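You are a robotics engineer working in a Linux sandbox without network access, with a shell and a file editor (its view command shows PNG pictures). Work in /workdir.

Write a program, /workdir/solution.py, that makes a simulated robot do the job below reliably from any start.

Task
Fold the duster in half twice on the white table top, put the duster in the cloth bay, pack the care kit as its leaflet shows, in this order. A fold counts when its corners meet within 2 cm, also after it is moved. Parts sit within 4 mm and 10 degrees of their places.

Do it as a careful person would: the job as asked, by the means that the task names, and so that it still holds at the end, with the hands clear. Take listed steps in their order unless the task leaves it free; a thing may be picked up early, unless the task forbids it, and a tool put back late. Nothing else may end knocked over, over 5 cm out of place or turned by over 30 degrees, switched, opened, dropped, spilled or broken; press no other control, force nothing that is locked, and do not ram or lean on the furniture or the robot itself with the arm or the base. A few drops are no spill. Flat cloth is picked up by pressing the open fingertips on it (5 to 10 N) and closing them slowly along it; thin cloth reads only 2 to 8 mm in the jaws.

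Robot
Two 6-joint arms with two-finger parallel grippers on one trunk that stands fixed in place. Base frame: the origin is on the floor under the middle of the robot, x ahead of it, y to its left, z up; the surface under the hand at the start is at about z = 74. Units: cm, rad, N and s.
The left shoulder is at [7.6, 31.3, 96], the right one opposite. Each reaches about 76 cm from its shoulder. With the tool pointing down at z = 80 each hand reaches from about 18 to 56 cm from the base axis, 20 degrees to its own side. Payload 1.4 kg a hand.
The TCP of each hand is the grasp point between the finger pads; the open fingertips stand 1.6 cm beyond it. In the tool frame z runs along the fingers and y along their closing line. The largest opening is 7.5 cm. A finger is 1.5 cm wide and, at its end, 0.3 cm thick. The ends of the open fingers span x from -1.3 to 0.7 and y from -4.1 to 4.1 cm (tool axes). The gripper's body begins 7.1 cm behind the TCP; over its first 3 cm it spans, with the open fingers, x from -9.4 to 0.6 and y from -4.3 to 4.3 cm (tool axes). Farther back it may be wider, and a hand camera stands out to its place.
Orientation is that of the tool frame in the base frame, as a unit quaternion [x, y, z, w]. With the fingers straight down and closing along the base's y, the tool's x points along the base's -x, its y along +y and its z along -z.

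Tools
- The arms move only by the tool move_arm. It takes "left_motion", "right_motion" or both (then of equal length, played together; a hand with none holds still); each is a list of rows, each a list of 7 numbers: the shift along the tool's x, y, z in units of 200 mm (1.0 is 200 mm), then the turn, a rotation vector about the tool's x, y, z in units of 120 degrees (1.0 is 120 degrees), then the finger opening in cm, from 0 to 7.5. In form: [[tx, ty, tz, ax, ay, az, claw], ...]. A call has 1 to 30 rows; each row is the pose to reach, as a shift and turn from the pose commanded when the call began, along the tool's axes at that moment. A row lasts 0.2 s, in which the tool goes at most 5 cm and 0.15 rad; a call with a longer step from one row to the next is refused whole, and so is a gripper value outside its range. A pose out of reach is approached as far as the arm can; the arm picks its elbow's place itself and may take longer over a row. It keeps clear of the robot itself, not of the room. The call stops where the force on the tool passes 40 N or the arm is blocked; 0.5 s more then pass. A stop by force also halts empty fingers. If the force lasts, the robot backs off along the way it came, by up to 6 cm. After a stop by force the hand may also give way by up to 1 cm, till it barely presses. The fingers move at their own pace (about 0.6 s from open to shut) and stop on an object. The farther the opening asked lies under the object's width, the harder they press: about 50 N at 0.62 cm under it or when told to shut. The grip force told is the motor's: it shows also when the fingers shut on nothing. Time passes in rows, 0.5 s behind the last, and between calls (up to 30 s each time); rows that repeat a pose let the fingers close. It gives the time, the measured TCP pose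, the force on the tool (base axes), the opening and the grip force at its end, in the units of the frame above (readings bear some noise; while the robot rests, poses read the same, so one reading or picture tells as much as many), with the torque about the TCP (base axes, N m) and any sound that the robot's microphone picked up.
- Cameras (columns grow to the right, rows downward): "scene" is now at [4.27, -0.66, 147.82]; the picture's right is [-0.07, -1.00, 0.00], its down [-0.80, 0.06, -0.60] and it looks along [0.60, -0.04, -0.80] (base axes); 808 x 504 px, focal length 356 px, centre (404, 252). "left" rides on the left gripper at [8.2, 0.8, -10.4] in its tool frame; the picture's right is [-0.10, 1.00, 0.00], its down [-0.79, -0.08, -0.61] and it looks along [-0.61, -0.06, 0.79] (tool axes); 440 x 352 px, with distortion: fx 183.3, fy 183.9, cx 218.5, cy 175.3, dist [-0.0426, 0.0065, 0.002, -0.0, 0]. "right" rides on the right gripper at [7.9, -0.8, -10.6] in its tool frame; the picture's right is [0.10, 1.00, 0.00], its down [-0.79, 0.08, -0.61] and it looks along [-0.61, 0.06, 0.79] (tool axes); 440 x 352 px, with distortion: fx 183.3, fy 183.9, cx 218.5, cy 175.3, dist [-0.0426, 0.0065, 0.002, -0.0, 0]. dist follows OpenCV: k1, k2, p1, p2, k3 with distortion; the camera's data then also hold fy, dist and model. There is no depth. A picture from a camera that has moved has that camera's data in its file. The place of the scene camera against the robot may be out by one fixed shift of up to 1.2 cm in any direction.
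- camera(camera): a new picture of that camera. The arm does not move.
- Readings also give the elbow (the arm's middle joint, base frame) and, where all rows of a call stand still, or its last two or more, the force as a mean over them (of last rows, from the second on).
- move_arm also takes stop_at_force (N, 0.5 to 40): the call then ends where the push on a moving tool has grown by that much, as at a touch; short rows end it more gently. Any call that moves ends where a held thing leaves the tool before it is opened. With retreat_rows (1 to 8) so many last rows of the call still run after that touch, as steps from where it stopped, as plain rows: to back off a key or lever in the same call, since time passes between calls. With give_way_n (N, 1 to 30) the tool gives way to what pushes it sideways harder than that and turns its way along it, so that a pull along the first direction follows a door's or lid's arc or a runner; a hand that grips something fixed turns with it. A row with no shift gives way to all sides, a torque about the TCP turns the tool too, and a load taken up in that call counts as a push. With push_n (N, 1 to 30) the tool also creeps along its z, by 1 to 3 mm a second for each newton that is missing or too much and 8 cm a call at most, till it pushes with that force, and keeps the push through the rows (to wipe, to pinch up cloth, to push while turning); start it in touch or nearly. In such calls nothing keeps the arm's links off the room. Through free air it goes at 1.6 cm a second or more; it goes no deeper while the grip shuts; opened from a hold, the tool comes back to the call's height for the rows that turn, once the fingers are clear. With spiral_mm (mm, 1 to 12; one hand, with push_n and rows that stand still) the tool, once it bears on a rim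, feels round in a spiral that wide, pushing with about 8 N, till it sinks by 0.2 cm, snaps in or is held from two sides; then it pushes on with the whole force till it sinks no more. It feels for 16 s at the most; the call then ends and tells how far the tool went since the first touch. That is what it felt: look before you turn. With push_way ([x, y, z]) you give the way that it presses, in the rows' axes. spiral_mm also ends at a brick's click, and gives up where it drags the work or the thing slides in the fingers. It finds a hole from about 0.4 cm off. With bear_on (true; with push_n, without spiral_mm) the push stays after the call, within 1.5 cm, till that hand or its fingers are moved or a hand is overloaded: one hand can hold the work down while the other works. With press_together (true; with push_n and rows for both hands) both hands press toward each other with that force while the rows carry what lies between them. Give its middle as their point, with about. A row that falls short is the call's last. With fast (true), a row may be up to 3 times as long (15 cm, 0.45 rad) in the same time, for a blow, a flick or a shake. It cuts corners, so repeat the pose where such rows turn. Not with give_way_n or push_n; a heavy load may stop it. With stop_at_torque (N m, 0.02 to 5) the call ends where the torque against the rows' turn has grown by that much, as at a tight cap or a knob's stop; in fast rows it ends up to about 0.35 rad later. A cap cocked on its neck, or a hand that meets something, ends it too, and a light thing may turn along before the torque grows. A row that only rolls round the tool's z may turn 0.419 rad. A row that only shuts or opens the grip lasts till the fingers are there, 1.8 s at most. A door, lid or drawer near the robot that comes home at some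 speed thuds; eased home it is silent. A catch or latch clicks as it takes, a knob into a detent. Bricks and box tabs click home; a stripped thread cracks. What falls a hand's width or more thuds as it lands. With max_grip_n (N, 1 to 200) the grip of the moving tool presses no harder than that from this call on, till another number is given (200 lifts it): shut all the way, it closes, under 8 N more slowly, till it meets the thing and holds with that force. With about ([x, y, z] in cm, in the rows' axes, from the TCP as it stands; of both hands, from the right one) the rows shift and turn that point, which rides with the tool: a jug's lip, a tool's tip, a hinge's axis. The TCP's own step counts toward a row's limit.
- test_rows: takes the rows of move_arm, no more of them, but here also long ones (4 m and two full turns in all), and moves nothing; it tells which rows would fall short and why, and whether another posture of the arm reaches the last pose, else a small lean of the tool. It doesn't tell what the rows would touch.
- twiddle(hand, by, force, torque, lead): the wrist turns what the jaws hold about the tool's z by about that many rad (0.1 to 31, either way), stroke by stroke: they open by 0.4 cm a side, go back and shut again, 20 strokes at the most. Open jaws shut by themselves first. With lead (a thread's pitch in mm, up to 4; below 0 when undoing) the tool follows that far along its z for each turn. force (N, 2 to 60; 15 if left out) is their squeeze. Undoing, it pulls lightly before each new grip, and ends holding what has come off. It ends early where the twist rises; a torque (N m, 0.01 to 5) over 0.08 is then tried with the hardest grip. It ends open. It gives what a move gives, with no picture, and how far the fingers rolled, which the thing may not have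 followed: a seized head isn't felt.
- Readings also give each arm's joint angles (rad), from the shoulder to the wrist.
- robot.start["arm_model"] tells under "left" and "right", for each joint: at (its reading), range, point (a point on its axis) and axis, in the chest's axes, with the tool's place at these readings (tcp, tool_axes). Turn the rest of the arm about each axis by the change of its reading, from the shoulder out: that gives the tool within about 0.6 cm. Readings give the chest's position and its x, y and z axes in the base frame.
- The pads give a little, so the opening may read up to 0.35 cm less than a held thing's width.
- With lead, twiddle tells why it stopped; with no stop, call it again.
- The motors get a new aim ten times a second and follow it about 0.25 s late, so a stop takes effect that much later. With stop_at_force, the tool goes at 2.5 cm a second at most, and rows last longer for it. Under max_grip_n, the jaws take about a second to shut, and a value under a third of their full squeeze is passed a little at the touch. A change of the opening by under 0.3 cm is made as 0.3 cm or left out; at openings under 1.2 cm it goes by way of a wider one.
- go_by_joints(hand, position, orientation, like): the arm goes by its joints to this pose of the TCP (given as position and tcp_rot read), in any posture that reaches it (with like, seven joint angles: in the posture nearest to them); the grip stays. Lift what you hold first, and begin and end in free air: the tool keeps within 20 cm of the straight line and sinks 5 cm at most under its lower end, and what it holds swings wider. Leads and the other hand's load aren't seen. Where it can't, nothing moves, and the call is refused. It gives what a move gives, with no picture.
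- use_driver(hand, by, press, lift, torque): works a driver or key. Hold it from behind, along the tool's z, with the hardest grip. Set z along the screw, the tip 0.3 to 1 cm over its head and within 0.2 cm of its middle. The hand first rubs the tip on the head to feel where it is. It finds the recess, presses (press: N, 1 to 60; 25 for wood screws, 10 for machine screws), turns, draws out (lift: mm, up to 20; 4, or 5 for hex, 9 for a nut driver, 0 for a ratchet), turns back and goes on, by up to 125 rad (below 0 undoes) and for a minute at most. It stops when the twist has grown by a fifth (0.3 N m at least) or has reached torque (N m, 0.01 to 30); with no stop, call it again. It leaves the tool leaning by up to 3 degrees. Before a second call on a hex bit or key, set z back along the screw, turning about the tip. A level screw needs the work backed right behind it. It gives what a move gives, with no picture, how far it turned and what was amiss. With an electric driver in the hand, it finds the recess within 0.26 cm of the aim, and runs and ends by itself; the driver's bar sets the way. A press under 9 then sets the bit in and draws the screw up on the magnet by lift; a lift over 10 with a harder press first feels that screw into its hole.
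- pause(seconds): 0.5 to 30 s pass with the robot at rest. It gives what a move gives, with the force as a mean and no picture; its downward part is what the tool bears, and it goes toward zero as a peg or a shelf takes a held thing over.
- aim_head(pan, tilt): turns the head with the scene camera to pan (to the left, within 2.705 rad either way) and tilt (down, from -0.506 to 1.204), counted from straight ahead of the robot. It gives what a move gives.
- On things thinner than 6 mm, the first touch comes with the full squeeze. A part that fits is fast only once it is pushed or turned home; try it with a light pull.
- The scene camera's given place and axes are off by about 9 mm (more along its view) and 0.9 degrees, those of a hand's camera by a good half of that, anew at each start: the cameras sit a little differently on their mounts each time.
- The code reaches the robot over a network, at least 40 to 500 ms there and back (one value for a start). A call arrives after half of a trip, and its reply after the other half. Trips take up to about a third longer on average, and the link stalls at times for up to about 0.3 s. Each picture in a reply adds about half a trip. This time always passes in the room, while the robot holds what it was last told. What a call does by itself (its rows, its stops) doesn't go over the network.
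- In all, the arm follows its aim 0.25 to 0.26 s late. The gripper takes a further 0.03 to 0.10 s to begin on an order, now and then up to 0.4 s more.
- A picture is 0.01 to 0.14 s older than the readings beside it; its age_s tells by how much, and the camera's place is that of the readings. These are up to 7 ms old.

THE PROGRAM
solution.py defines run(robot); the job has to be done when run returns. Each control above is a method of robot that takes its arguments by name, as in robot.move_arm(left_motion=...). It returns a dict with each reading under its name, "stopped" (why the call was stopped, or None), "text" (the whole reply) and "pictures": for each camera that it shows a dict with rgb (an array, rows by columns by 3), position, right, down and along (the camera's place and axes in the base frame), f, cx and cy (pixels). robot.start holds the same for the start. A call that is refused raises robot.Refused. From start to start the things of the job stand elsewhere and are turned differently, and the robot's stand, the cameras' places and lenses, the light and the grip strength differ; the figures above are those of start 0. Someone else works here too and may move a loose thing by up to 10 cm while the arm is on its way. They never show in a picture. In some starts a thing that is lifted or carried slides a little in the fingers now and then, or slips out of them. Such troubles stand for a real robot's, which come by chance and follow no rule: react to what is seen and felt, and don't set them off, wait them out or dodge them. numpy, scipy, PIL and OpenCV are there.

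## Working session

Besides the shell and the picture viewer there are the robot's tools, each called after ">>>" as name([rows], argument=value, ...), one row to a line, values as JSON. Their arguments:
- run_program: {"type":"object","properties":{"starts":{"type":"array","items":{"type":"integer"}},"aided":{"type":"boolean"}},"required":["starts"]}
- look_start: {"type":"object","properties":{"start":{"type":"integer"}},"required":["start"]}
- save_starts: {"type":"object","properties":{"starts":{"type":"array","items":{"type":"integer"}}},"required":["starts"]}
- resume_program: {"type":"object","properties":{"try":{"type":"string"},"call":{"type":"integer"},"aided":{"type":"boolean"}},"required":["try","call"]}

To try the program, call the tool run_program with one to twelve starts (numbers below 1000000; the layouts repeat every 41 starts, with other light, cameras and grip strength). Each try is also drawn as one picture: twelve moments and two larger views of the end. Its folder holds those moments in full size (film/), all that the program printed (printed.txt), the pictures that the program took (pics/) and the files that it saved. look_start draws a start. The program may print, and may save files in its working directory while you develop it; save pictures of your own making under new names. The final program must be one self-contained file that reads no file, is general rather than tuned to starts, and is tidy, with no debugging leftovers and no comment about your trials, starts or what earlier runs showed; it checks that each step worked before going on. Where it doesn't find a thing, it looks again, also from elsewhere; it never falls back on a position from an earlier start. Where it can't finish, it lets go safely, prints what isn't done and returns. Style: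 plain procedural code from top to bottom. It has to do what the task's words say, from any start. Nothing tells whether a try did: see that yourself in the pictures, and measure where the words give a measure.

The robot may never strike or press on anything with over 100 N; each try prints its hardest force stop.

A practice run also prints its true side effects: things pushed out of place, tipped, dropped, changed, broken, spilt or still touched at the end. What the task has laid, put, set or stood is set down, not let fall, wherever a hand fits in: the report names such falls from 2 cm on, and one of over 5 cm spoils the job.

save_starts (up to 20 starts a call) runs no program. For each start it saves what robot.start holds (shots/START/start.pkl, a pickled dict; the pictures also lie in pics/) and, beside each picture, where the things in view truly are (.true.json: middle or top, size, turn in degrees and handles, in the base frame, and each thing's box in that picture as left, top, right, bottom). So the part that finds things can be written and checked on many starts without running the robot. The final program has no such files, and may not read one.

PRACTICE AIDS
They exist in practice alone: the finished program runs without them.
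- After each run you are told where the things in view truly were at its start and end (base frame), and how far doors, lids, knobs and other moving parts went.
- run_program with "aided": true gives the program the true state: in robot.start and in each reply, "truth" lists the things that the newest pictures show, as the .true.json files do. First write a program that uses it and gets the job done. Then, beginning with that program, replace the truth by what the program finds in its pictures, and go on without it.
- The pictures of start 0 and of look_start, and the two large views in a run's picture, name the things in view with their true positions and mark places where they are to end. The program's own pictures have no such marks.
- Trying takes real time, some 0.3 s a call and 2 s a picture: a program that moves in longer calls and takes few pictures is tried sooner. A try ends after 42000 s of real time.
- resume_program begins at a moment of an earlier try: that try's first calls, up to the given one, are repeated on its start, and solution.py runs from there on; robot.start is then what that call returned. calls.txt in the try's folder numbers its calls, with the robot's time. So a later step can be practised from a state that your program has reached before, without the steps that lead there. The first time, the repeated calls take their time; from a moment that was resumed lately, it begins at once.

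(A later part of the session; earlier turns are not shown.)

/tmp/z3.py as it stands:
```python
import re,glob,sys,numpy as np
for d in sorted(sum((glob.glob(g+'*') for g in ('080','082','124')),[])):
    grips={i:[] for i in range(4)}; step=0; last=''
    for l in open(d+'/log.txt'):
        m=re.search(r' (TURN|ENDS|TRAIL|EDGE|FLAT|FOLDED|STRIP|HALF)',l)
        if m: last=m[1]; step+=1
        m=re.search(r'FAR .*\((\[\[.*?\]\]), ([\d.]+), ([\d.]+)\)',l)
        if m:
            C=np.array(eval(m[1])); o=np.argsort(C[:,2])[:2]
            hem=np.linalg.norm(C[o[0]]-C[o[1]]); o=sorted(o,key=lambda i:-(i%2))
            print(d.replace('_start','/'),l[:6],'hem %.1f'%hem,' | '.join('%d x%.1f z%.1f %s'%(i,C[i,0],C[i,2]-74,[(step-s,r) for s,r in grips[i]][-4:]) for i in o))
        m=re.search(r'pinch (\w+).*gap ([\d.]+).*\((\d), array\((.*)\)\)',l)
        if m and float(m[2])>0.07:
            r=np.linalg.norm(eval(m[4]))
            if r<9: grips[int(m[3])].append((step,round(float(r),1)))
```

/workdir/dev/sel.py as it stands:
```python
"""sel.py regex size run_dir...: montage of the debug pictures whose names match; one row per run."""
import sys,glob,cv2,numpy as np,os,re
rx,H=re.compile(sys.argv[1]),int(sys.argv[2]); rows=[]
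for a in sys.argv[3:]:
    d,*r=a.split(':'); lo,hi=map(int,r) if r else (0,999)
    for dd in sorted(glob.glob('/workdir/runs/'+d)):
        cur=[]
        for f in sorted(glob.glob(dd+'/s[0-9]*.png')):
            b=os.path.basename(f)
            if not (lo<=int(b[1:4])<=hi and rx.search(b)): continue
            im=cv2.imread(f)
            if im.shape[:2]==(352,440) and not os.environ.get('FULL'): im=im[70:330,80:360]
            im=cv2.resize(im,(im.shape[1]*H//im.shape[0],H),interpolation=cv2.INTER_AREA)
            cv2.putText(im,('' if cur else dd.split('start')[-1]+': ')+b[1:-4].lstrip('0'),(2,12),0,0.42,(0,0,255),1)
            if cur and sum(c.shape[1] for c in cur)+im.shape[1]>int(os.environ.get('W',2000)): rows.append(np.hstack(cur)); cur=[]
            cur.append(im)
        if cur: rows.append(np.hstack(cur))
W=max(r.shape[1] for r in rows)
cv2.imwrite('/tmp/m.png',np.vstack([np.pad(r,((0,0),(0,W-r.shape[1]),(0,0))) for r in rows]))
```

>>> run_program(starts=[0,1,2,3,4,5,8,9,14,15,18,19], aided=true)

```text
start 0: the program ran to its end; ended at 915 s after 447 calls; force stops 0; side effects: none; picture: runs/125_start0/film.png
truly, at the start (base frame, cm): duster middle [44.5, -1.4, 76.1], its own corners [[39.5, -3.5, 74.1], [48.4, -9.6, 74.1], [40.3, -5.3, 78.1], [39.2, 10.0, 74.1]], 23% lying open; white table top top [56.0, -2.0, 74.0], turned -90.0 degrees; cloth bay top [49.5, -34.5, 74.4], turned -90.0 degrees; worktop oil bottle middle [46.2, 33.6, 79.6], turned 90.0 degrees; green beeswax tin middle [58.2, 34.9, 76.3], turned -35.0 degrees; touch up pot middle [26.5, 37.8, 76.9], turned 155.0 degrees; cork block middle [39.4, 33.2, 77.7], turned 136.0 degrees; brown filler stick middle [29.1, 11.7, 77.0], turned -33.0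 degrees; white filler stick middle [59.6, 14.7, 77.0], turned 73.0 degrees; black filler stick middle [40.8, 16.8, 77.0], turned -26.0 degrees; yellow filler stick middle [50.0, 24.0, 77.0], turned 122.0 degrees; care kit caddy middle [43.1, -34.5, 75.7], turned -90.0 degrees; folded shorts middle [41.0, 78.8, 76.4], turned -89.0 degrees; folded shorts middle [40.4, 78.0, 74.8], turned -91.0 degrees
truly, at the end (base frame, cm): duster middle [53.3, 2.9, 75.5], its own corners [[50.2, 13.4, 75.6], [48.7, 11.4, 75.5], [51.5, -15.1, 74.1], [45.8, -2.7, 74.1]], 28% lying open; white table top top [56.0, -2.0, 74.0], turned -90.0 degrees; worktop oil bottle middle [46.2, 33.6, 79.6], turned 90.0 degrees; green beeswax tin middle [58.2, 34.9, 76.3], turned -35.0 degrees; brown filler stick middle [33.7, 42.6, 77.0], turned 25.0 degrees; white filler stick middle [35.2, 50.3, 77.0], turned 125.0 degrees; black filler stick middle [41.7, 44.8, 77.0], turned 23.0 degrees; yellow filler stick middle [27.5, 48.6, 77.0], turned 131.0 degrees; care kit leaflet middle [75.1, -28.4, 87.3], turned -81.0 degrees; care kit caddy middle [43.1, -34.5, 75.7], turned -90.0 degrees

start 1: the program ran to its end; ended at 944 s after 481 calls; force stops 0; side effects: none; picture: runs/125_start1/film.png
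truly, at the start (base frame, cm): duster middle [46.8, -9.9, 76.3], its own corners [[42.0, -10.0, 74.1], [47.0, -18.9, 74.1], [41.4, -12.8, 78.1], [45.3, 1.7, 74.1]], 20% lying open; white table top top [56.0, -7.0, 74.0], turned -90.0 degrees; cloth bay top [49.5, -39.5, 74.4], turned -90.0 degrees; worktop oil bottle middle [41.2, 33.7, 79.6], turned 100.0 degrees; green beeswax tin middle [39.8, 13.2, 76.3], turned 169.0 degrees; touch up pot middle [34.1, 33.1, 76.9], turned 22.0 degrees; cork block middle [67.2, 37.2, 77.7], turned -61.0 degrees; brown filler stick middle [35.2, 22.5, 77.0], turned 163.0 degrees; white filler stick middle [25.9, 11.2, 77.0], turned 16.0 degrees; black filler stick middle [52.5, 30.4, 77.0], turned 38.0 degrees; yellow filler stick middle [59.9, 8.6, 77.0], turned -160.0 degrees; care kit caddy middle [43.1, -39.5, 75.7], turned -90.0 degrees
truly, at the end (base frame, cm): duster middle [51.5, -1.0, 74.5], its own corners [[53.7, -20.9, 74.4], [36.0, -0.7, 74.1], [55.7, 17.9, 74.1], [47.3, -1.9, 74.0]], 60% lying open; white table top top [56.0, -7.0, 74.0], turned -90.0 degrees; worktop oil bottle middle [41.2, 33.7, 79.6], turned 100.0 degrees; green beeswax tin middle [43.5, 45.6, 76.3], turned -143.0 degrees; touch up pot middle [34.1, 33.1, 76.9], turned 22.0 degrees; yellow filler stick middle [27.7, 45.2, 77.0], turned -102.0 degrees; care kit leaflet middle [77.6, -28.9, 87.3], turned -93.0 degrees; care kit caddy middle [43.1, -39.5, 75.7], turned -90.0 degrees

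start 2: the program ran to its end; ended at 897 s after 439 calls; force stops 0; side effects: none; picture: runs/125_start2/film.png
truly, at the start (base frame, cm): duster middle [44.5, -6.2, 76.3], its own corners [[39.2, -7.3, 74.1], [45.0, -16.7, 75.5], [38.6, -6.6, 78.0], [44.6, 5.8, 74.6]], 22% lying open; white table top top [61.0, -7.0, 74.0], turned -90.0 degrees; cloth bay top [54.5, -39.5, 74.4], turned -90.0 degrees; worktop oil bottle middle [54.6, 32.1, 79.6], turned -110.0 degrees; green beeswax tin middle [65.1, 9.5, 76.3], turned -67.0 degrees; touch up pot middle [45.0, 12.3, 76.9], turned 78.0 degrees; cork block middle [34.2, 31.3, 77.7], turned -7.0 degrees; brown filler stick middle [34.9, 21.3, 77.0], turned -69.0 degrees; white filler stick middle [70.2, 33.0, 77.0], turned -44.0 degrees; black filler stick middle [35.5, 37.4, 77.0], turned -117.0 degrees; yellow filler stick middle [71.4, 21.4, 77.0], turned -151.0 degrees; care kit caddy middle [48.1, -39.5, 75.7], turned -90.0 degrees; folded shorts middle [46.0, 73.8, 76.4], turned -89.0 degrees; folded shorts middle [45.4, 72.9, 74.8], turned -91.0 degrees
truly, at the end (base frame, cm): duster middle [55.9, -1.6, 75.3], its own corners [[43.3, -1.0, 74.5], [57.4, 10.7, 74.3], [47.2, -0.8, 74.1], [56.6, -17.5, 74.1]], 40% lying open; white table top top [61.0, -7.0, 74.0], turned -90.0 degrees; worktop oil bottle middle [54.6, 32.1, 79.6], turned -110.0 degrees; green beeswax tin middle [43.2, 33.4, 76.3], turned 4.0 degrees; touch up pot middle [32.6, 45.1, 76.9], turned 132.0 degrees; cork block middle [34.2, 31.3, 77.7], turned -7.0 degrees; yellow filler stick middle [71.4, 21.4, 77.0], turned -151.0 degrees; care kit leaflet middle [80.2, -30.7, 87.3], turned -99.0 degrees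; care kit caddy middle [48.1, -39.5, 75.7], turned -90.0 degrees

start 3: the program ran to its end; ended at 951 s after 540 calls; force stops 0; side effects: none; picture: runs/125_start3/film.png
truly, at the start (base frame, cm): duster middle [41.4, -12.6, 76.3], its own corners [[35.3, -12.5, 74.1], [38.0, -22.5, 74.1], [36.0, -12.8, 78.3], [43.4, -1.0, 74.1]], 23% lying open; white table top top [51.0, -12.0, 74.0], turned -90.0 degrees; cloth bay top [44.5, -44.5, 74.4], turned -90.0 degrees; worktop oil bottle middle [43.5, 22.1, 79.6], turned 58.0 degrees; green beeswax tin middle [58.4, 14.6, 76.3], turned -46.0 degrees; touch up pot middle [21.3, 33.6, 76.9], turned 46.0 degrees; cork block middle [27.5, 25.6, 77.7], turned -114.0 degrees; brown filler stick middle [71.5, 26.5, 77.0], turned 82.0 degrees; white filler stick middle [46.7, 13.8, 77.0], turned -99.0 degrees; black filler stick middle [62.8, 26.2, 77.0], turned 148.0 degrees; yellow filler stick middle [29.0, 3.0, 77.0], turned -102.0 degrees; folded shorts middle [36.0, 68.8, 76.4], turned -89.0 degrees; folded shorts middle [35.4, 67.9, 74.8], turned -91.0 degrees; care kit caddy middle [38.1, -44.5, 75.7], turned -90.0 degrees
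truly, at the end (base frame, cm): duster middle [49.1, 0.1, 74.8], its own corners [[54.1, 13.1, 74.1], [47.8, -3.2, 74.1], [56.0, -15.7, 74.1], [57.5, 11.2, 74.5]], 42% lying open; white table top top [51.0, -12.0, 74.0], turned -90.0 degrees; green beeswax tin middle [49.9, 34.3, 76.3], turned -24.0 degrees; touch up pot middle [21.3, 33.6, 76.9], turned 46.0 degrees; cork block middle [41.0, 30.1, 77.7], turned -88.0 degrees; black filler stick middle [62.8, 26.2, 77.0], turned 148.0 degrees; yellow filler stick middle [30.9, 28.2, 77.0], turned -93.0 degrees; care kit leaflet middle [71.0, -40.4, 87.3], turned -97.0 degrees; care kit caddy middle [38.1, -44.5, 75.7], turned -90.0 degrees

start 4: the program ran to its end; ended at 1008 s after 550 calls; force stops 0; side effects: none; picture: runs/125_start4/film.png
truly, at the start (base frame, cm): duster middle [40.5, -19.1, 76.1], its own corners [[37.0, -22.6, 74.1], [45.7, -28.6, 74.9], [37.5, -24.2, 78.6], [35.1, -7.2, 74.1]], 21% lying open; white table top top [51.0, -17.0, 74.0], turned -90.0 degrees; cloth bay top [44.5, -49.5, 74.4], turned -90.0 degrees; worktop oil bottle middle [32.6, -2.7, 79.6], turned 57.0 degrees; green beeswax tin middle [22.9, -3.2, 76.3], turned 127.0 degrees; touch up pot middle [28.3, 30.3, 76.9], turned 30.0 degrees; cork block middle [47.9, 3.0, 77.7], turned -7.0 degrees; brown filler stick middle [61.2, 21.8, 77.0], turned 145.0 degrees; white filler stick middle [22.6, 9.9, 77.0], turned 152.0 degrees; black filler stick middle [50.2, 10.1, 77.0], turned 86.0 degrees; yellow filler stick middle [38.6, 20.3, 77.0], turned -48.0 degrees; folded shorts middle [36.0, 63.8, 76.4], turned -89.0 degrees; folded shorts middle [35.4, 62.9, 74.8], turned -91.0 degrees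; care kit caddy middle [38.1, -49.5, 75.7], turned -90.0 degrees; level middle [56.5, 70.0, 75.8], turned -84.0 degrees
truly, at the end (base frame, cm): duster middle [53.2, -3.0, 75.3], its own corners [[51.8, -16.5, 74.1], [46.8, -11.0, 74.7], [48.2, 11.0, 74.1], [44.8, 0.0, 74.1]], 36% lying open; white table top top [51.0, -17.0, 74.0], turned -90.0 degrees; cloth bay top [44.5, -49.5, 74.4], turned -90.0 degrees; worktop oil bottle middle [36.5, 35.3, 79.6], turned 119.0 degrees; green beeswax tin middle [54.7, 29.5, 76.3], turned 67.0 degrees; touch up pot middle [28.3, 30.3, 76.9], turned 30.0 degrees; cork block middle [60.0, 35.4, 77.7], turned 6.0 degrees; brown filler stick middle [30.1, 34.2, 77.0], turned -125.0 degrees; white filler stick middle [46.8, 35.2, 77.0], turned -173.0 degrees; black filler stick middle [34.5, 27.4, 77.0], turned 85.0 degrees; yellow filler stick middle [42.7, 27.2, 77.0], turned -4.0 degrees; care kit caddy middle [38.1, -49.5, 75.7], turned -90.0 degrees; folded shorts middle [36.0, 63.8, 76.4], turned -89.0 degrees; folded shorts middle [35.4, 62.9, 74.8], turned -91.0 degrees

start 5: the program ran to its end; ended at 967 s after 484 calls; force stops 0; side effects: none; picture: runs/125_start5/film.png
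truly, at the start (base frame, cm): duster middle [45.0, -14.4, 76.0], its own corners [[39.8, -17.1, 74.1], [48.6, -24.8, 74.1], [41.0, -18.5, 78.3], [42.2, -1.1, 74.1]], 21% lying open; white table top top [56.0, -12.0, 74.0], turned -90.0 degrees; cloth bay top [49.5, -44.5, 74.4], turned -90.0 degrees; worktop oil bottle middle [34.1, 28.6, 79.6], turned 174.0 degrees; green beeswax tin middle [67.2, 16.9, 76.3], turned 47.0 degrees; touch up pot middle [44.4, 13.7, 76.9], turned -108.0 degrees; cork block middle [65.6, 33.7, 77.7], turned 153.0 degrees; brown filler stick middle [40.1, 34.7, 77.0], turned 42.0 degrees; white filler stick middle [31.9, 22.8, 77.0], turned -10.0 degrees; black filler stick middle [41.8, 21.8, 77.0], turned 137.0 degrees; yellow filler stick middle [38.3, 16.8, 77.0], turned 135.0 degrees; folded shorts middle [41.0, 68.8, 76.4], turned -89.0 degrees; folded shorts middle [40.4, 67.9, 74.8], turned -91.0 degrees; care kit caddy middle [43.1, -44.5, 75.7], turned -90.0 degrees
truly, at the end (base frame, cm): duster middle [52.0, 8.1, 75.3], its own corners [[53.7, -1.3, 74.1], [50.3, 1.9, 76.6], [38.8, 16.7, 75.0], [48.8, 2.0, 74.1]], 31% lying open; white table top top [56.0, -12.0, 74.0], turned -90.0 degrees; cloth bay top [49.5, -44.5, 74.4], turned -90.0 degrees; worktop oil bottle middle [31.7, 38.3, 79.6], turned 177.0 degrees; green beeswax tin middle [67.2, 16.9, 76.3], turned 47.0 degrees; touch up pot middle [49.6, 32.3, 76.9], turned -81.0 degrees; cork block middle [65.6, 33.7, 77.7], turned 153.0 degrees; brown filler stick middle [40.1, 34.7, 77.0], turned 42.0 degrees; white filler stick middle [33.6, 28.3, 77.0], turned -4.0 degrees; black filler stick middle [41.6, 26.2, 77.0], turned 175.0 degrees; yellow filler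 stick middle [45.7, 40.2, 77.0], turned -165.0 degrees

start 8: the program ran to its end; ended at 966 s after 495 calls; force stops 0; side effects: none; picture: runs/125_start8/film.png
truly, at the start (base frame, cm): duster middle [49.2, -6.9, 76.0], its own corners [[43.6, -7.7, 74.1], [49.0, -16.7, 74.1], [43.5, -7.3, 77.0], [49.8, 6.1, 76.7]], 24% lying open; white table top top [61.0, -12.0, 74.0], turned -90.0 degrees; cloth bay top [54.5, -44.5, 74.4], turned -90.0 degrees; worktop oil bottle middle [38.6, 16.2, 79.6], turned -123.0 degrees; green beeswax tin middle [58.3, 25.1, 76.3], turned 49.0 degrees; touch up pot middle [33.4, 23.2, 76.9], turned -145.0 degrees; cork block middle [40.4, 6.5, 77.7], turned -30.0 degrees; brown filler stick middle [63.8, 35.4, 77.0], turned 155.0 degrees; white filler stick middle [55.9, 15.3, 77.0], turned -65.0 degrees; black filler stick middle [48.6, 5.5, 77.0], turned 94.0 degrees; yellow filler stick middle [29.7, 16.7, 77.0], turned -40.0 degrees; care kit caddy middle [48.1, -44.5, 75.7], turned -90.0 degrees; folded shorts middle [46.0, 68.8, 76.4], turned -89.0 degrees; folded shorts middle [45.4, 67.9, 74.8], turned -91.0 degrees
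truly, at the end (base frame, cm): duster middle [55.0, 0.8, 75.0], its own corners [[55.8, -19.7, 75.7], [54.0, 1.2, 74.3], [49.4, 19.4, 75.2], [50.2, 2.5, 74.1]], 32% lying open; white table top top [61.0, -12.0, 74.0], turned -90.0 degrees; worktop oil bottle middle [36.3, 39.2, 79.6], turned -83.0 degrees; green beeswax tin middle [57.7, 29.0, 76.3], turned 54.0 degrees; touch up pot middle [32.3, 29.0, 76.9], turned -133.0 degrees; cork block middle [48.1, 39.1, 77.7], turned 11.0 degrees; white filler stick middle [58.5, 41.3, 77.0], turned -76.0 degrees; black filler stick middle [50.2, 31.1, 77.0], turned 91.0 degrees; yellow filler stick middle [42.2, 31.0, 77.0], turned 0.0 degrees; care kit caddy middle [48.1, -44.5, 75.7], turned -90.0 degrees; care kit leaflet middle [81.6, -46.5, 87.3], turned -82.0 degrees

start 9: the program ran to its end; ended at 999 s after 520 calls; force stops 0; side effects: none; picture: runs/125_start9/film.png
truly, at the start (base frame, cm): duster middle [46.4, -18.3, 76.2], its own corners [[41.6, -18.1, 74.1], [44.7, -27.9, 74.1], [39.1, -16.8, 77.1], [54.7, -7.0, 74.1]], 21% lying open; white table top top [51.0, -17.0, 74.0], turned -90.0 degrees; cloth bay top [44.5, -49.5, 74.4], turned -90.0 degrees; worktop oil bottle middle [61.0, 15.2, 79.6], turned 125.0 degrees; green beeswax tin middle [61.8, 27.5, 76.3], turned -39.0 degrees; touch up pot middle [48.6, 19.8, 76.9], turned 40.0 degrees; cork block middle [43.2, 5.3, 77.7], turned 29.0 degrees; brown filler stick middle [38.8, 16.2, 77.0], turned -14.0 degrees; white filler stick middle [54.3, 7.5, 77.0], turned 112.0 degrees; black filler stick middle [33.5, 22.1, 77.0], turned -97.0 degrees; yellow filler stick middle [37.0, -0.3, 77.0], turned 32.0 degrees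; folded shorts middle [36.0, 63.8, 76.4], turned -89.0 degrees; folded shorts middle [35.4, 62.9, 74.8], turned -91.0 degrees; care kit caddy middle [38.1, -49.5, 75.7], turned -90.0 degrees; level middle [56.5, 70.0, 75.8], turned -84.0 degrees
truly, at the end (base frame, cm): duster middle [52.2, 2.1, 75.2], its own corners [[51.6, -18.1, 74.9], [49.1, 6.2, 74.0], [55.3, 19.7, 74.1], [41.8, 3.5, 75.8]], 34% lying open; white table top top [51.0, -17.0, 74.0], turned -90.0 degrees; worktop oil bottle middle [33.8, 34.9, 79.6], turned 151.0 degrees; green beeswax tin middle [61.8, 27.5, 76.3], turned -39.0 degrees; touch up pot middle [50.8, 35.3, 76.9], turned 60.0 degrees; brown filler stick middle [43.0, 31.1, 77.0], turned 2.0 degrees; white filler stick middle [26.5, 32.8, 77.0], turned -127.0 degrees; black filler stick middle [28.9, 27.3, 77.0], turned -96.0 degrees; yellow filler stick middle [36.8, 27.3, 77.0], turned 85.0 degrees; care kit leaflet middle [71.8, -51.1, 87.3], turned -92.0 degrees; care kit caddy middle [38.1, -49.5, 75.7], turned -90.0 degrees

start 14: the program ran to its end; ended at 915 s after 479 calls; force stops 0; side effects: none; picture: runs/125_start14/film.png
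truly, at the start (base frame, cm): duster middle [35.6, 2.2, 76.0], its own corners [[30.9, 1.5, 74.1], [37.1, -7.0, 74.1], [29.6, -0.6, 76.0], [33.2, 14.6, 74.1]], 22% lying open; white table top top [51.0, -2.0, 74.0], turned -90.0 degrees; cloth bay top [44.5, -34.5, 74.4], turned -90.0 degrees; worktop oil bottle middle [31.4, 37.7, 79.6], turned 133.0 degrees; green beeswax tin middle [48.7, 27.4, 76.3], turned -168.0 degrees; touch up pot middle [45.0, 39.6, 76.9], turned 2.0 degrees; cork block middle [34.3, 27.7, 77.7], turned 118.0 degrees; brown filler stick middle [22.6, 14.2, 77.0], turned 57.0 degrees; white filler stick middle [23.5, 41.7, 77.0], turned 75.0 degrees; black filler stick middle [34.0, 18.7, 77.0], turned 141.0 degrees; yellow filler stick middle [56.1, 31.6, 77.0], turned -2.0 degrees; care kit caddy middle [38.1, -34.5, 75.7], turned -90.0 degrees
truly, at the end (base frame, cm): duster middle [51.5, -5.2, 75.1], its own corners [[54.4, 13.8, 74.7], [47.6, -9.0, 75.5], [37.3, -15.6, 74.1], [52.8, -12.3, 75.8]], 31% lying open; white table top top [51.0, -2.0, 74.0], turned -90.0 degrees; green beeswax tin middle [44.5, 50.8, 76.3], turned -136.0 degrees; touch up pot middle [45.0, 39.6, 76.9], turned 2.0 degrees; cork block middle [34.3, 27.7, 77.7], turned 118.0 degrees; brown filler stick middle [34.7, 46.7, 77.0], turned 121.0 degrees; white filler stick middle [23.5, 41.7, 77.0], turned 75.0 degrees; black filler stick middle [40.9, 32.5, 77.0], turned -176.0 degrees; yellow filler stick middle [56.1, 31.6, 77.0], turned -2.0 degrees; care kit leaflet middle [71.8, -32.3, 87.3], turned -86.0 degrees; care kit caddy middle [38.1, -34.5, 75.7], turned -90.0 degrees

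start 15: the program ran to its end; ended at 954 s after 514 calls; force stops 0; side effects: none; picture: runs/125_start15/film.png
truly, at the start (base frame, cm): duster middle [47.3, -9.1, 75.8], its own corners [[42.2, -9.1, 74.1], [44.8, -19.0, 74.1], [42.1, -11.7, 78.5], [49.1, 3.6, 74.1]], 21% lying open; white table top top [56.0, -7.0, 74.0], turned -90.0 degrees; cloth bay top [49.5, -39.5, 74.4], turned -90.0 degrees; worktop oil bottle middle [67.1, 21.2, 79.6], turned -138.0 degrees; green beeswax tin middle [48.8, 21.9, 76.3], turned -124.0 degrees; touch up pot middle [45.2, 47.0, 76.9], turned 136.0 degrees; cork block middle [39.2, 6.2, 77.7], turned -95.0 degrees; brown filler stick middle [39.3, 14.7, 77.0], turned 131.0 degrees; white filler stick middle [31.4, 37.5, 77.0], turned 21.0 degrees; black filler stick middle [26.8, 33.3, 77.0], turned -44.0 degrees; yellow filler stick middle [24.6, 20.0, 77.0], turned 170.0 degrees; care kit caddy middle [43.1, -39.5, 75.7], turned -90.0 degrees
truly, at the end (base frame, cm): duster middle [52.9, -1.4, 75.6], its own corners [[45.3, -1.1, 75.1], [51.7, 14.2, 74.8], [45.8, -10.2, 74.1], [50.0, -11.1, 75.9]], 32% lying open; white table top top [56.0, -7.0, 74.0], turned -90.0 degrees; worktop oil bottle middle [37.6, 33.0, 79.6], turned -124.0 degrees; green beeswax tin middle [60.7, 31.5, 76.3], turned -113.0 degrees; touch up pot middle [45.2, 47.0, 76.9], turned 136.0 degrees; brown filler stick middle [29.7, 45.4, 77.0], turned -147.0 degrees; black filler stick middle [26.8, 33.3, 77.0], turned -44.0 degrees; yellow filler stick middle [37.5, 43.2, 77.0], turned -157.0 degrees; care kit caddy middle [43.1, -39.5, 75.7], turned -90.0 degrees; care kit leaflet middle [76.8, -43.7, 87.3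], turned -94.0 degrees

start 18: the program ran to its end; ended at 945 s after 439 calls; force stops 0; side effects: none; picture: runs/125_start18/film.png
truly, at the start (base frame, cm): duster middle [52.9, -1.7, 75.9], its own corners [[47.8, -1.3, 74.1], [49.8, -13.3, 74.1], [47.7, -2.7, 77.8], [57.2, 10.9, 74.1]], 24% lying open; white table top top [66.0, -2.0, 74.0], turned -90.0 degrees; cloth bay top [59.5, -34.5, 74.4], turned -90.0 degrees; worktop oil bottle middle [62.3, 35.2, 79.6], turned -18.0 degrees; green beeswax tin middle [54.7, 47.6, 76.3], turned 117.0 degrees; touch up pot middle [51.6, 31.0, 76.9], turned 11.0 degrees; cork block middle [47.0, 11.4, 77.7], turned 31.0 degrees; brown filler stick middle [35.4, 23.2, 77.0], turned 173.0 degrees; white filler stick middle [41.9, 48.9, 77.0], turned 143.0 degrees; black filler stick middle [41.9, 19.4, 77.0], turned -96.0 degrees; yellow filler stick middle [56.0, 25.9, 77.0], turned 152.0 degrees; care kit caddy middle [53.1, -34.5, 75.7], turned -90.0 degrees
truly, at the end (base frame, cm): duster middle [57.6, -4.6, 75.1], its own corners [[50.2, -17.8, 74.1], [60.7, -12.6, 77.1], [60.5, 14.1, 74.1], [61.3, -12.3, 75.1]], 32% lying open; white table top top [66.0, -2.0, 74.0], turned -90.0 degrees; cloth bay top [59.5, -34.5, 74.4], turned -90.0 degrees; worktop oil bottle middle [62.3, 35.2, 79.6], turned -18.0 degrees; green beeswax tin middle [54.7, 47.6, 76.3], turned 117.0 degrees; white filler stick middle [41.9, 48.9, 77.0], turned 143.0 degrees; black filler stick middle [40.2, 30.6, 77.0], turned -89.0 degrees; yellow filler stick middle [56.0, 25.9, 77.0], turned 152.0 degrees; care kit caddy middle [53.1, -34.5, 75.7], turned -90.0 degrees; care kit leaflet middle [85.7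, -28.8, 87.3], turned -83.0 degrees

start 19: the program ran to its end; ended at 967 s after 608 calls; force stops 0; side effects: none; picture: runs/125_start19/film.png
truly, at the start (base frame, cm): duster middle [38.8, -13.2, 76.4], its own corners [[33.3, -15.1, 74.1], [42.2, -20.6, 74.1], [32.4, -17.3, 76.2], [33.2, -2.7, 74.1]], 21% lying open; white table top top [51.0, -12.0, 74.0], turned -90.0 degrees; cloth bay top [44.5, -44.5, 74.4], turned -90.0 degrees; worktop oil bottle middle [29.2, 7.9, 79.6], turned 62.0 degrees; green beeswax tin middle [35.1, 36.2, 76.3], turned -107.0 degrees; touch up pot middle [64.1, 17.1, 76.9], turned 35.0 degrees; cork block middle [43.6, 33.5, 77.7], turned 102.0 degrees; brown filler stick middle [60.0, 7.6, 77.0], turned -118.0 degrees; white filler stick middle [46.5, 17.9, 77.0], turned 102.0 degrees; black filler stick middle [39.0, 10.3, 77.0], turned -2.0 degrees; yellow filler stick middle [20.8, 27.5, 77.0], turned -172.0 degrees; care kit caddy middle [38.1, -44.5, 75.7], turned -90.0 degrees; folded shorts middle [36.0, 68.8, 76.4], turned -89.0 degrees; folded shorts middle [35.4, 67.9, 74.8], turned -91.0 degrees
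truly, at the end (base frame, cm): duster middle [53.1, -2.5, 75.5], its own corners [[43.9, -4.1, 74.1], [54.5, -14.9, 75.2], [51.3, 6.2, 74.5], [54.3, 6.5, 76.8]], 34% lying open; white table top top [51.0, -12.0, 74.0], turned -90.0 degrees; touch up pot middle [29.5, 41.2, 76.9], turned 119.0 degrees; brown filler stick middle [50.9, 26.2, 77.0], turned -94.0 degrees; white filler stick middle [37.1, 26.2, 77.0], turned 85.0 degrees; black filler stick middle [29.0, 28.2, 77.0], turned -5.0 degrees; yellow filler stick middle [20.8, 27.5, 77.0], turned -172.0 degrees; care kit leaflet middle [69.7, -39.2, 87.3], turned -93.0 degrees; care kit caddy middle [38.1, -44.5, 75.7], turned -90.0 degrees
```

```bash
cd /workdir/dev; python3 s2.py '125*' | sed 's/ slip!//g'; cd ../runs; sed -i "s/('080','082','124')/sys.argv[1:]/" /tmp/z3.py; cp /tmp/z3.py ../dev/z3.py; python3 /tmp/z3.py 125 | tr -d ','
```

```text
0:  5.0: 10=23 T 13=30 T 16=50 U 19=66 E 23=93 U 26=66 N 28=63 U 31=57 N 33=35 T 36=23 T 39=23 T 42=27 T 45=39 N
1:  5.0: 10=20 T 13=50 U ?! 16=79 E 20=99 U 23=70 E 27=87 N 29=62 E 33=86 E f FOLDED (0.9 -2.4 0.0) (-0.4 -0.3 1.7) 45=50 rej(1.8 2.6 29.6) unf 48=41 U 51=40 U 54=41 U 57=41 N 59=25 T
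14:  5.0: 8=22 T 11=31 T 14=46 U 17=66 E f FOLDED (2.3 -0.9 0.0) (-3.2 -0.9 1.2) 29=48 rej(2.4 3.6 28.5) unf 32=87 U 35=77 E 39=86 U 42=70 N 44=56 T 47=38 T 50=34 N
15:  6.2: 12=21 T 15=25 T 18=36 N 20=33 T 23=42 N 25=44 T 28=40 T 31=42 N 33=34 T 36=44 T 39=34 N
18:  3.8: 8=24 T 11=24 T 14=38 T 17=38 T 20=41 T 23=33 U arm! 26=81 N 28=57 T 31=42 N 33=41 T 36=40 T 39=27 T
19:  5.0: 12=21 T 15=35 T 18=60 U 21=70 N 23=50 U 26=57 U 29=71 E f FOLDED (-0.3 0.1 1.7) (1.9 -2.0 0.7) 41=51 rej(1.7 2.8 29.2) unf 44=80 E f FOLDED (-0.1 -0.0 0.0) (-0.7 1.7 0.1) 56=51 REL 8.9 63=27 PACKET(8.9) 70=27 rej(0.1 5.5 8.9) T 73=48 U 76=46 N 78=48 T
2:  6.2: 8=22 T 11=32 T 14=41 T 17=37 U 20=41 U 23=43 N 25=31 T 28=25 T 31=19 T 34=20 T 37=44 U 40=77 T
3:  3.8: 12=23 T 15=32 U 18=40 U 21=45 T 24=66 E 28=95 E f FOLDED (-1.5 -1.0 1.4) (0.2 0.4 0.1) 40=49 rej(0.5 2.3 28.3) unf 43=39 N 45=61 E 49=96 E f FOLDED (-1.6 -0.5 2.1) (0.4 -0.7 0.3) 61=51 rej(0.9 2.7 29.0) unf 64=87 E 68=82 E f FOLDED (0.6 -1.5 2.4) (0.1 -1.0 0.1) 80=51 rej(1.0 2.9 29.8) unf
4:  6.2: 15=21 T 18=35 U 21=75 U 24=69 E 28=94 N 30=69 U body! 33=65 N 35=45 T 38=41 T 41=38 N 43=32 U arm! lost 46=34 T lost
5:  3.8: 12=21 T 15=54 U 18=71 E 22=76 U 25=64 N 27=45 T 30=47 N 32=38 U 35=35 N 37=39 T 40=23 T 43=38 U
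8:  3.8: 16=25 T 19=37 N 21=23 T 24=43 U 27=70 U arm! lost 30=38 N 32=39 N 34=44 U 37=49 N 39=43 T 42=46 N 44=40 T
9:  6.2: 16=21 T 19=47 U 22=76 E 26=85 N 28=48 T 31=41 N 33=41 T 36=41 N 38=39 T 41=40 N 43=62 T
125/1  615.9 hem 29.1 1 x42.0 z0.6 [(7 5.9) (3 4.8) (1 4.7)] | 2 x42.3 z0.8 [(4 5.0) (3 6.2) (1 5.7)]
125/14  372.0 hem 28.0 1 x41.3 z1.4 [(3 4.5) (2 3.6) (0 5.1)] | 2 x40.8 z1.0 [(1 2.5)]
125/19  557.6 hem 27.0 1 x42.0 z0.1 [(6 4.3) (5 6.2) (2 1.8)] | 0 x42.5 z0.1 [(3 6.9) (1 1.9)]
125/19  652.4 hem 29.3 3 x43.4 z1.0 [(5 7.7) (3 6.1) (2 4.9) (1 5.5)] | 2 x43.0 z0.4 [(7 4.4) (6 5.8) (4 6.4) (2 4.7)]
125/3  525.5 hem 27.1 1 x41.1 z1.3 [(4 5.3) (3 9.0) (1 3.5)] | 0 x41.8 z0.6 [(5 5.5) (2 1.8) (1 3.3)]
125/3  738.7 hem 27.5 1 x40.4 z1.7 [(5 3.5) (3 4.8) (2 8.2) (1 3.5)] | 0 x42.4 z0.1 [(9 5.5) (6 1.8) (5 3.3) (1 4.1)]
125/3  896.8 hem 27.8 1 x40.4 z1.8 [(5 8.2) (4 3.5) (2 4.5) (1 1.8)] | 0 x38.0 z0.1 [(9 1.8) (8 3.3) (4 4.1) (1 3.5)]
```

```bash
cd /workdir/dev; W=2000 python3 sel.py 'Tloop' 160 125_start0 125_start1 125_start3 125_start19 125_start14 125_start4 125_start15
```

```text
(no output)
```

View /tmp/m.png

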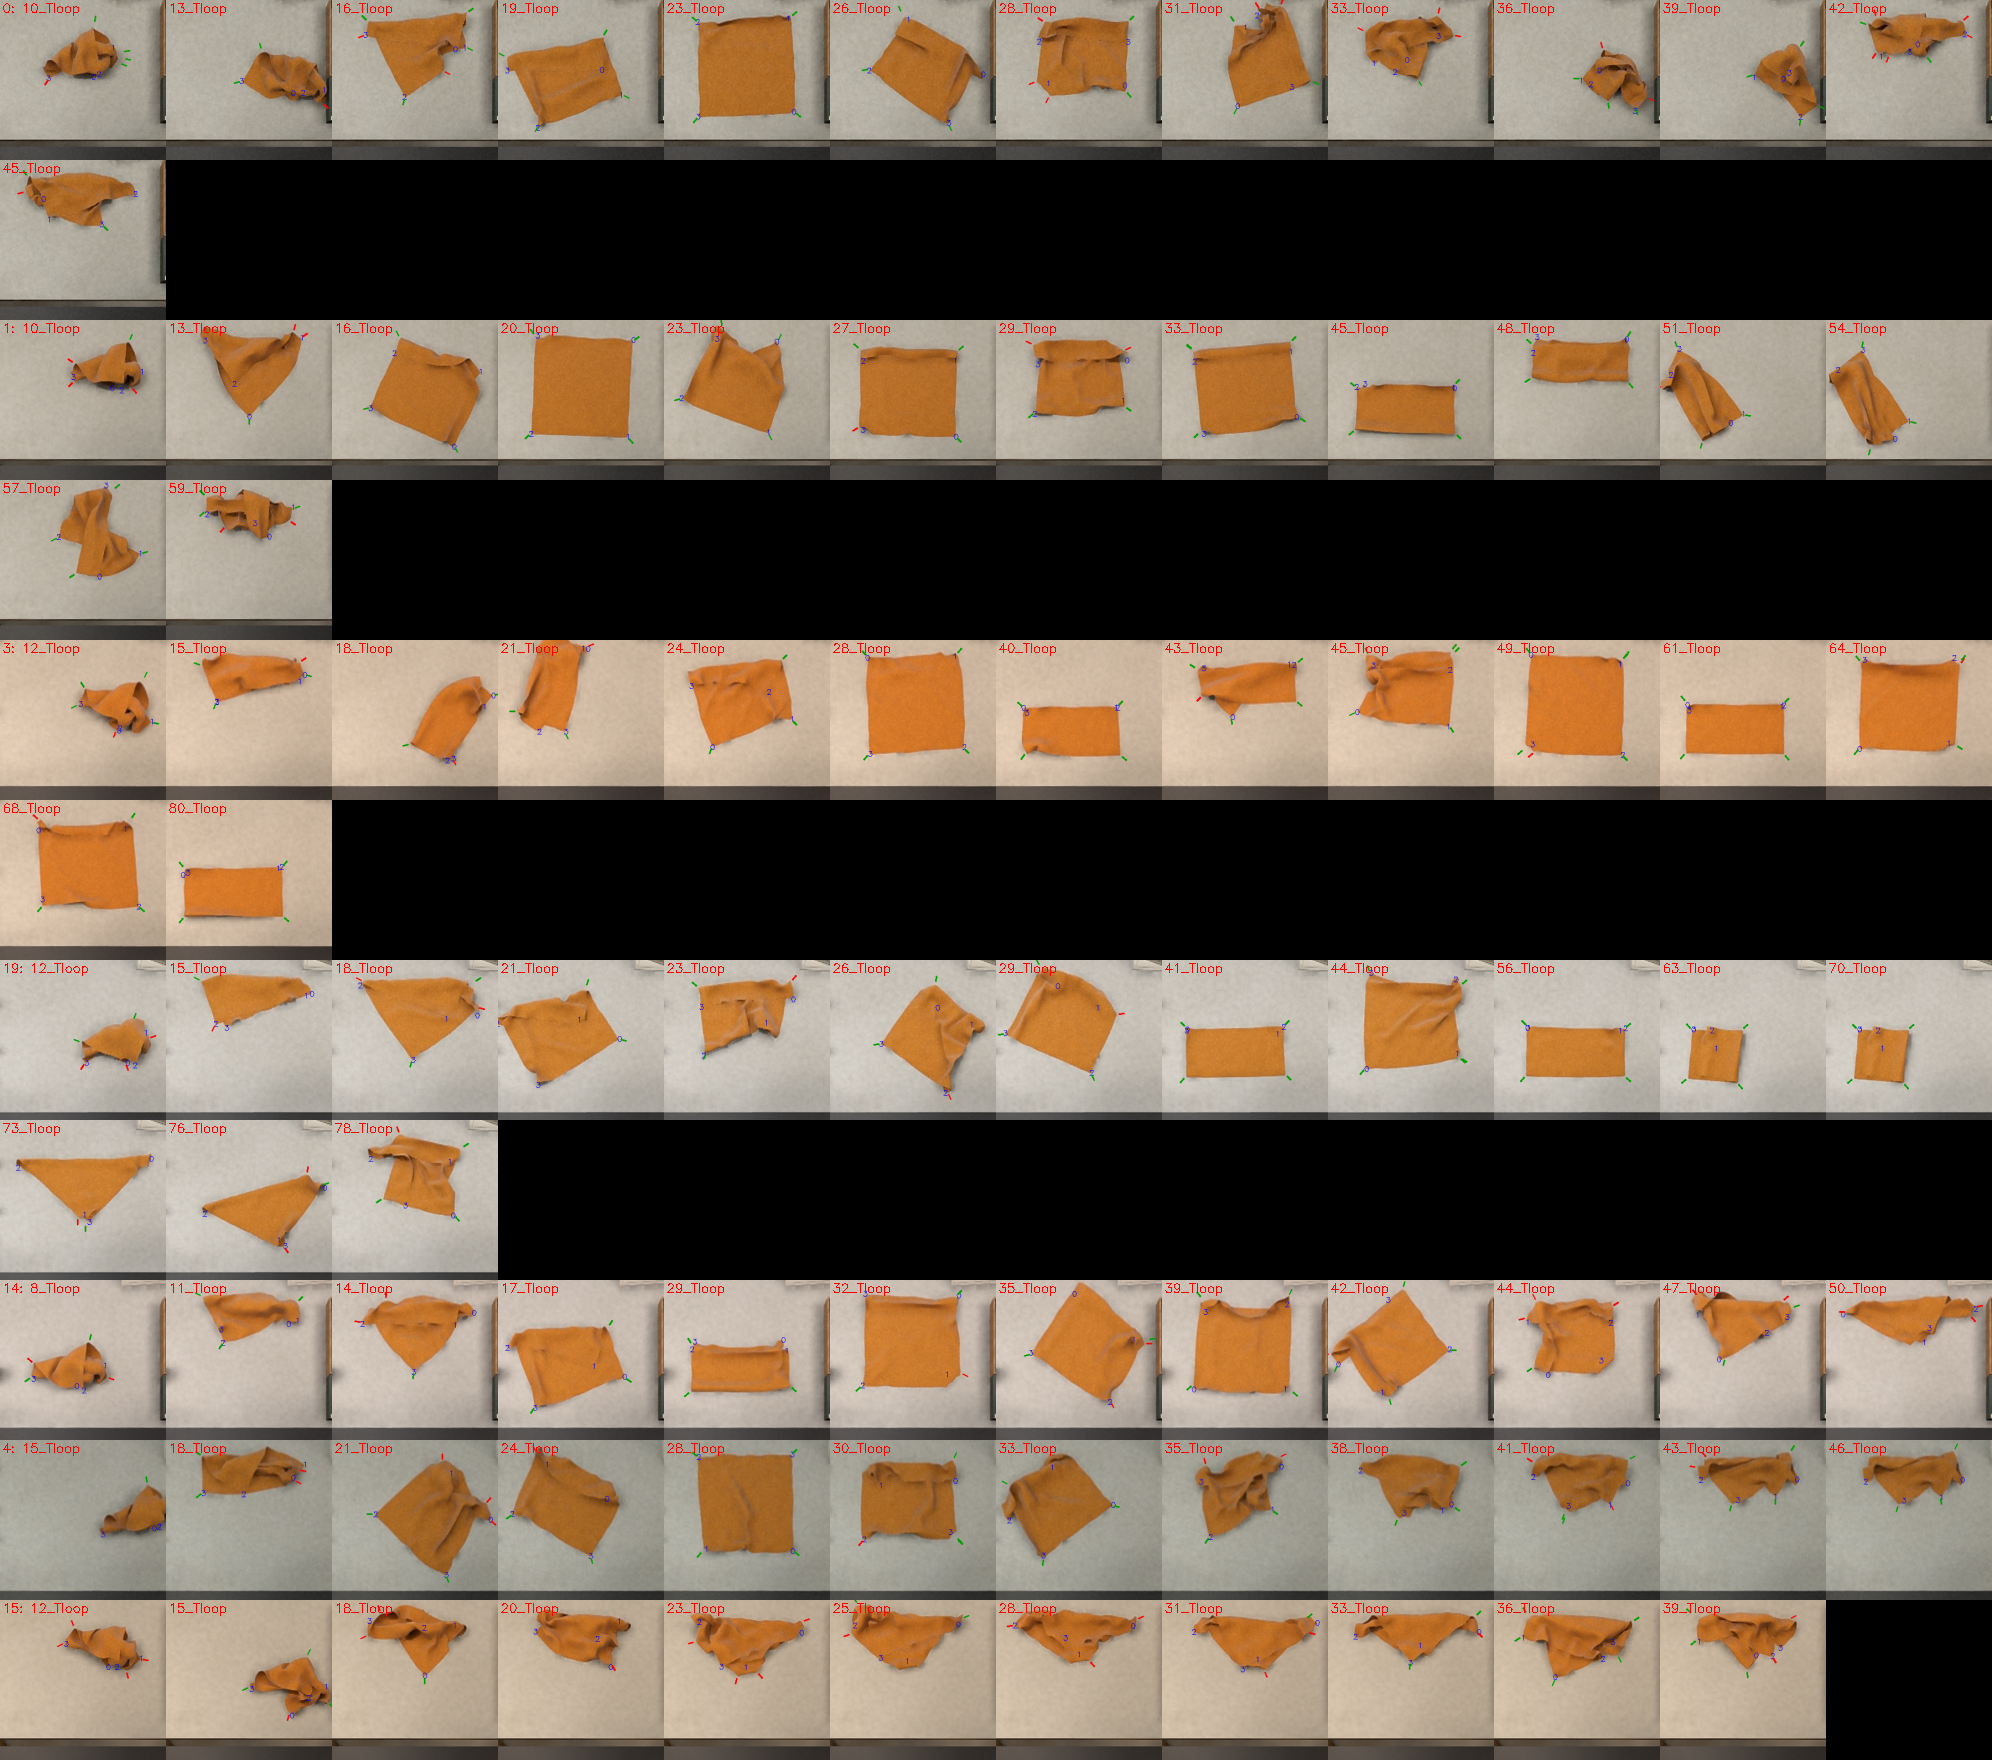

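```bash
cd /workdir/runs; grep -n MARK 124_start14/log.txt 124_start19/log.txt 125_start1/log.txt 125_start3/log.txt| head; grep -n "pause" 124_start14/calls.txt | head -3; grep "top 18" 124_start14/log.txt; cat ../dev/u0.py ../dev/r.sh; grep -A3 "top 20 " 125_start1/log.txt | cut -c1-200; grep -B3 -A12 "3[5-9][0-9]\.[0-9].*test_rows" 125_start1/calls.txt | head -5 | cut -c1-300
```

```text
124_start14/log.txt:95: 325.6 MARK edge19
124_start14/log.txt:118: 385.6 MARK edge23
124_start14/log.txt:150: 443.0 MARK half34
124_start14/log.txt:167: 484.5 MARK packet41
124_start19/log.txt:123: 409.1 MARK edge28
124_start19/log.txt:155: 459.2 MARK half39
124_start19/log.txt:214: 509.6 MARK half43
124_start19/log.txt:219: 510.9 MARK half44
124_start19/log.txt:224: 512.3 MARK half45
125_start1/log.txt:181: 570.9 MARK edge34
6:6 8.8 s pause
10:10 12.8 s pause
14:14 17.3 s pause
 324.1 top 18 loop ([[29.0, -14.5, 74.5], [56.6, -13.9, 75.4], [56.9, 13.8, 75.5], [28.8, 13.7, 75.8]], 0.96, 75.8) area 808 [27.6, 27.7, 28.1, 28.2, 39.8, 39.2]

def uvz(p):
    O, U = S['frame']
    q = np.atleast_2d(p) - at(O, 74)
    return np.stack([q[:, :2] @ U, q[:, :2] @ left_of(U), q[:, 2]], 1).round(1).tolist()

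def state(tag):
    C = np.array(tr()[0])[S['layers']] + at(gauge(), 0)
    print(tag, uvz(C), 'R', uvz(tip_of('right')), gap('right'))

def set_layers(U):
    C = np.array(tr()[0]); o = np.argsort(C[:, :2] @ U); far, near = list(o[2:]), list(o[:2])
    mate = {f: next((n for n in near if (n - f) % 2), near[0]) for f in far}
    far.sort(key=lambda f: C[f, 2] + C[mate[f], 2])
    S['layers'] = [far[0], far[1], mate[far[1]], mate[far[0]]]

def truly(i):
    return np.array(tr()[0])[S['layers'][i]][:2] + gauge()

def skim(hand, a, b, height=0.6, opening=0.0, tilt=0.55):
    way = unit(b - a)
    yaw = bearing(hand, b) + wrap(angle_of(way) + math.pi / 2 - bearing(hand, b), math.pi)
    R = rot(at(left_of(way) * tilt, 0)) @ tool(yaw, 0.0)
    S['grip'][hand] = opening
    travel({hand: [holding(hand, a, 5.0, R)]})
    travel({hand: [holding(hand, a, height + 0.8, R)] * 3}, 1.5)
    lag = np.clip(S['aim'][hand][0][2] - S['pose'][hand][0][2], -1, 1)
    travel({hand: [holding(hand, a + 1.5 * way, height + lag, R), holding(hand, (a + b) / 2, height + lag, R)]}, 0.8)
    print('   skim', uvz(tip_of(hand)), lag, S['last'][hand + '_ft_force'])
    travel({hand: [holding(hand, b, height + lag, R)]}, 0.8)
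    print('   skim', uvz(tip_of(hand)), S['last'][hand + '_ft_force'])
    travel({hand: [holding(hand, b, 4.0, R)]}, 2.0)

def end_view(tag):
    O, U = S['frame']; V = left_of(U)
    S['grip']['right'] = OPEN
    travel({'right': [holding('right', O + U * 9 + V * 6.5, 6.5, tool(angle_of(-U), 0.15))]})
    watch('right', tag); print(tag.upper(), layers(U))

def pin(spot, yaw, pitch, opening):
    S['grip']['left'] = opening
    pose = holding('left', spot, 0.5, tool(yaw, pitch))
    go_over('left', raised(pose, 4))
    play(rows_through([{'left': (*raised(pose, up), opening)} for up in (1.2, 0.3, 0.3)], 2.0))
    press([{'left': (pose[0] - at(give_of('left', pose), 0) * min(k / 4, 1), pose[1], opening)} for k in range(7)], 6, bear_on=True)

#!/bin/bash
# r.sh n regex height : logs + montage of the newest n runs
cd /workdir/runs; rs=$(ls | tail -$1)
for r in $rs; do echo == $r; grep -E "^ *[0-9.]+ +[A-Z]{1,}[0-9]* |pinch|  skim" $r/log.txt | cut -c8- | tr -d '[],' | cut -c1-170; tail -5 $r/printed.txt; done; date
cd ../dev; W=1950 python3 sel.py "$2" $3 $rs
 356.8 top 20 loop ([[56.5, -16.9, 74.1], [27.5, -15.3, 74.2], [28.4, 13.9, 74.1], [57.8, 11.9, 74.1]], 0.99, 75.4) area 850 [29.0, 29.2, 29.5, 28.8, 41.7, 40.7]
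 356.8 top 21 turn ([[56.5, -16.9, 74.1], [27.5, -15.3, 74.2], [28.4, 13.9, 74.1], [57.8, 11.9, 74.1]], 0.99, 75.4) area 850 [29.0, 29.2, 29.5, 28.8, 41.7, 40.7]
 356.8 TURN left -1
 369.6 corner left 0.82 [29.06 13.42] [-0.1  0.4] 0.00 (2, array([-0.2, -0.2])) 
195 350.5 s move_arm
196 356.8 s move_arm
197 357.2 s camera
198 357.7 s test_rows
199 358.0 s test_rows
```

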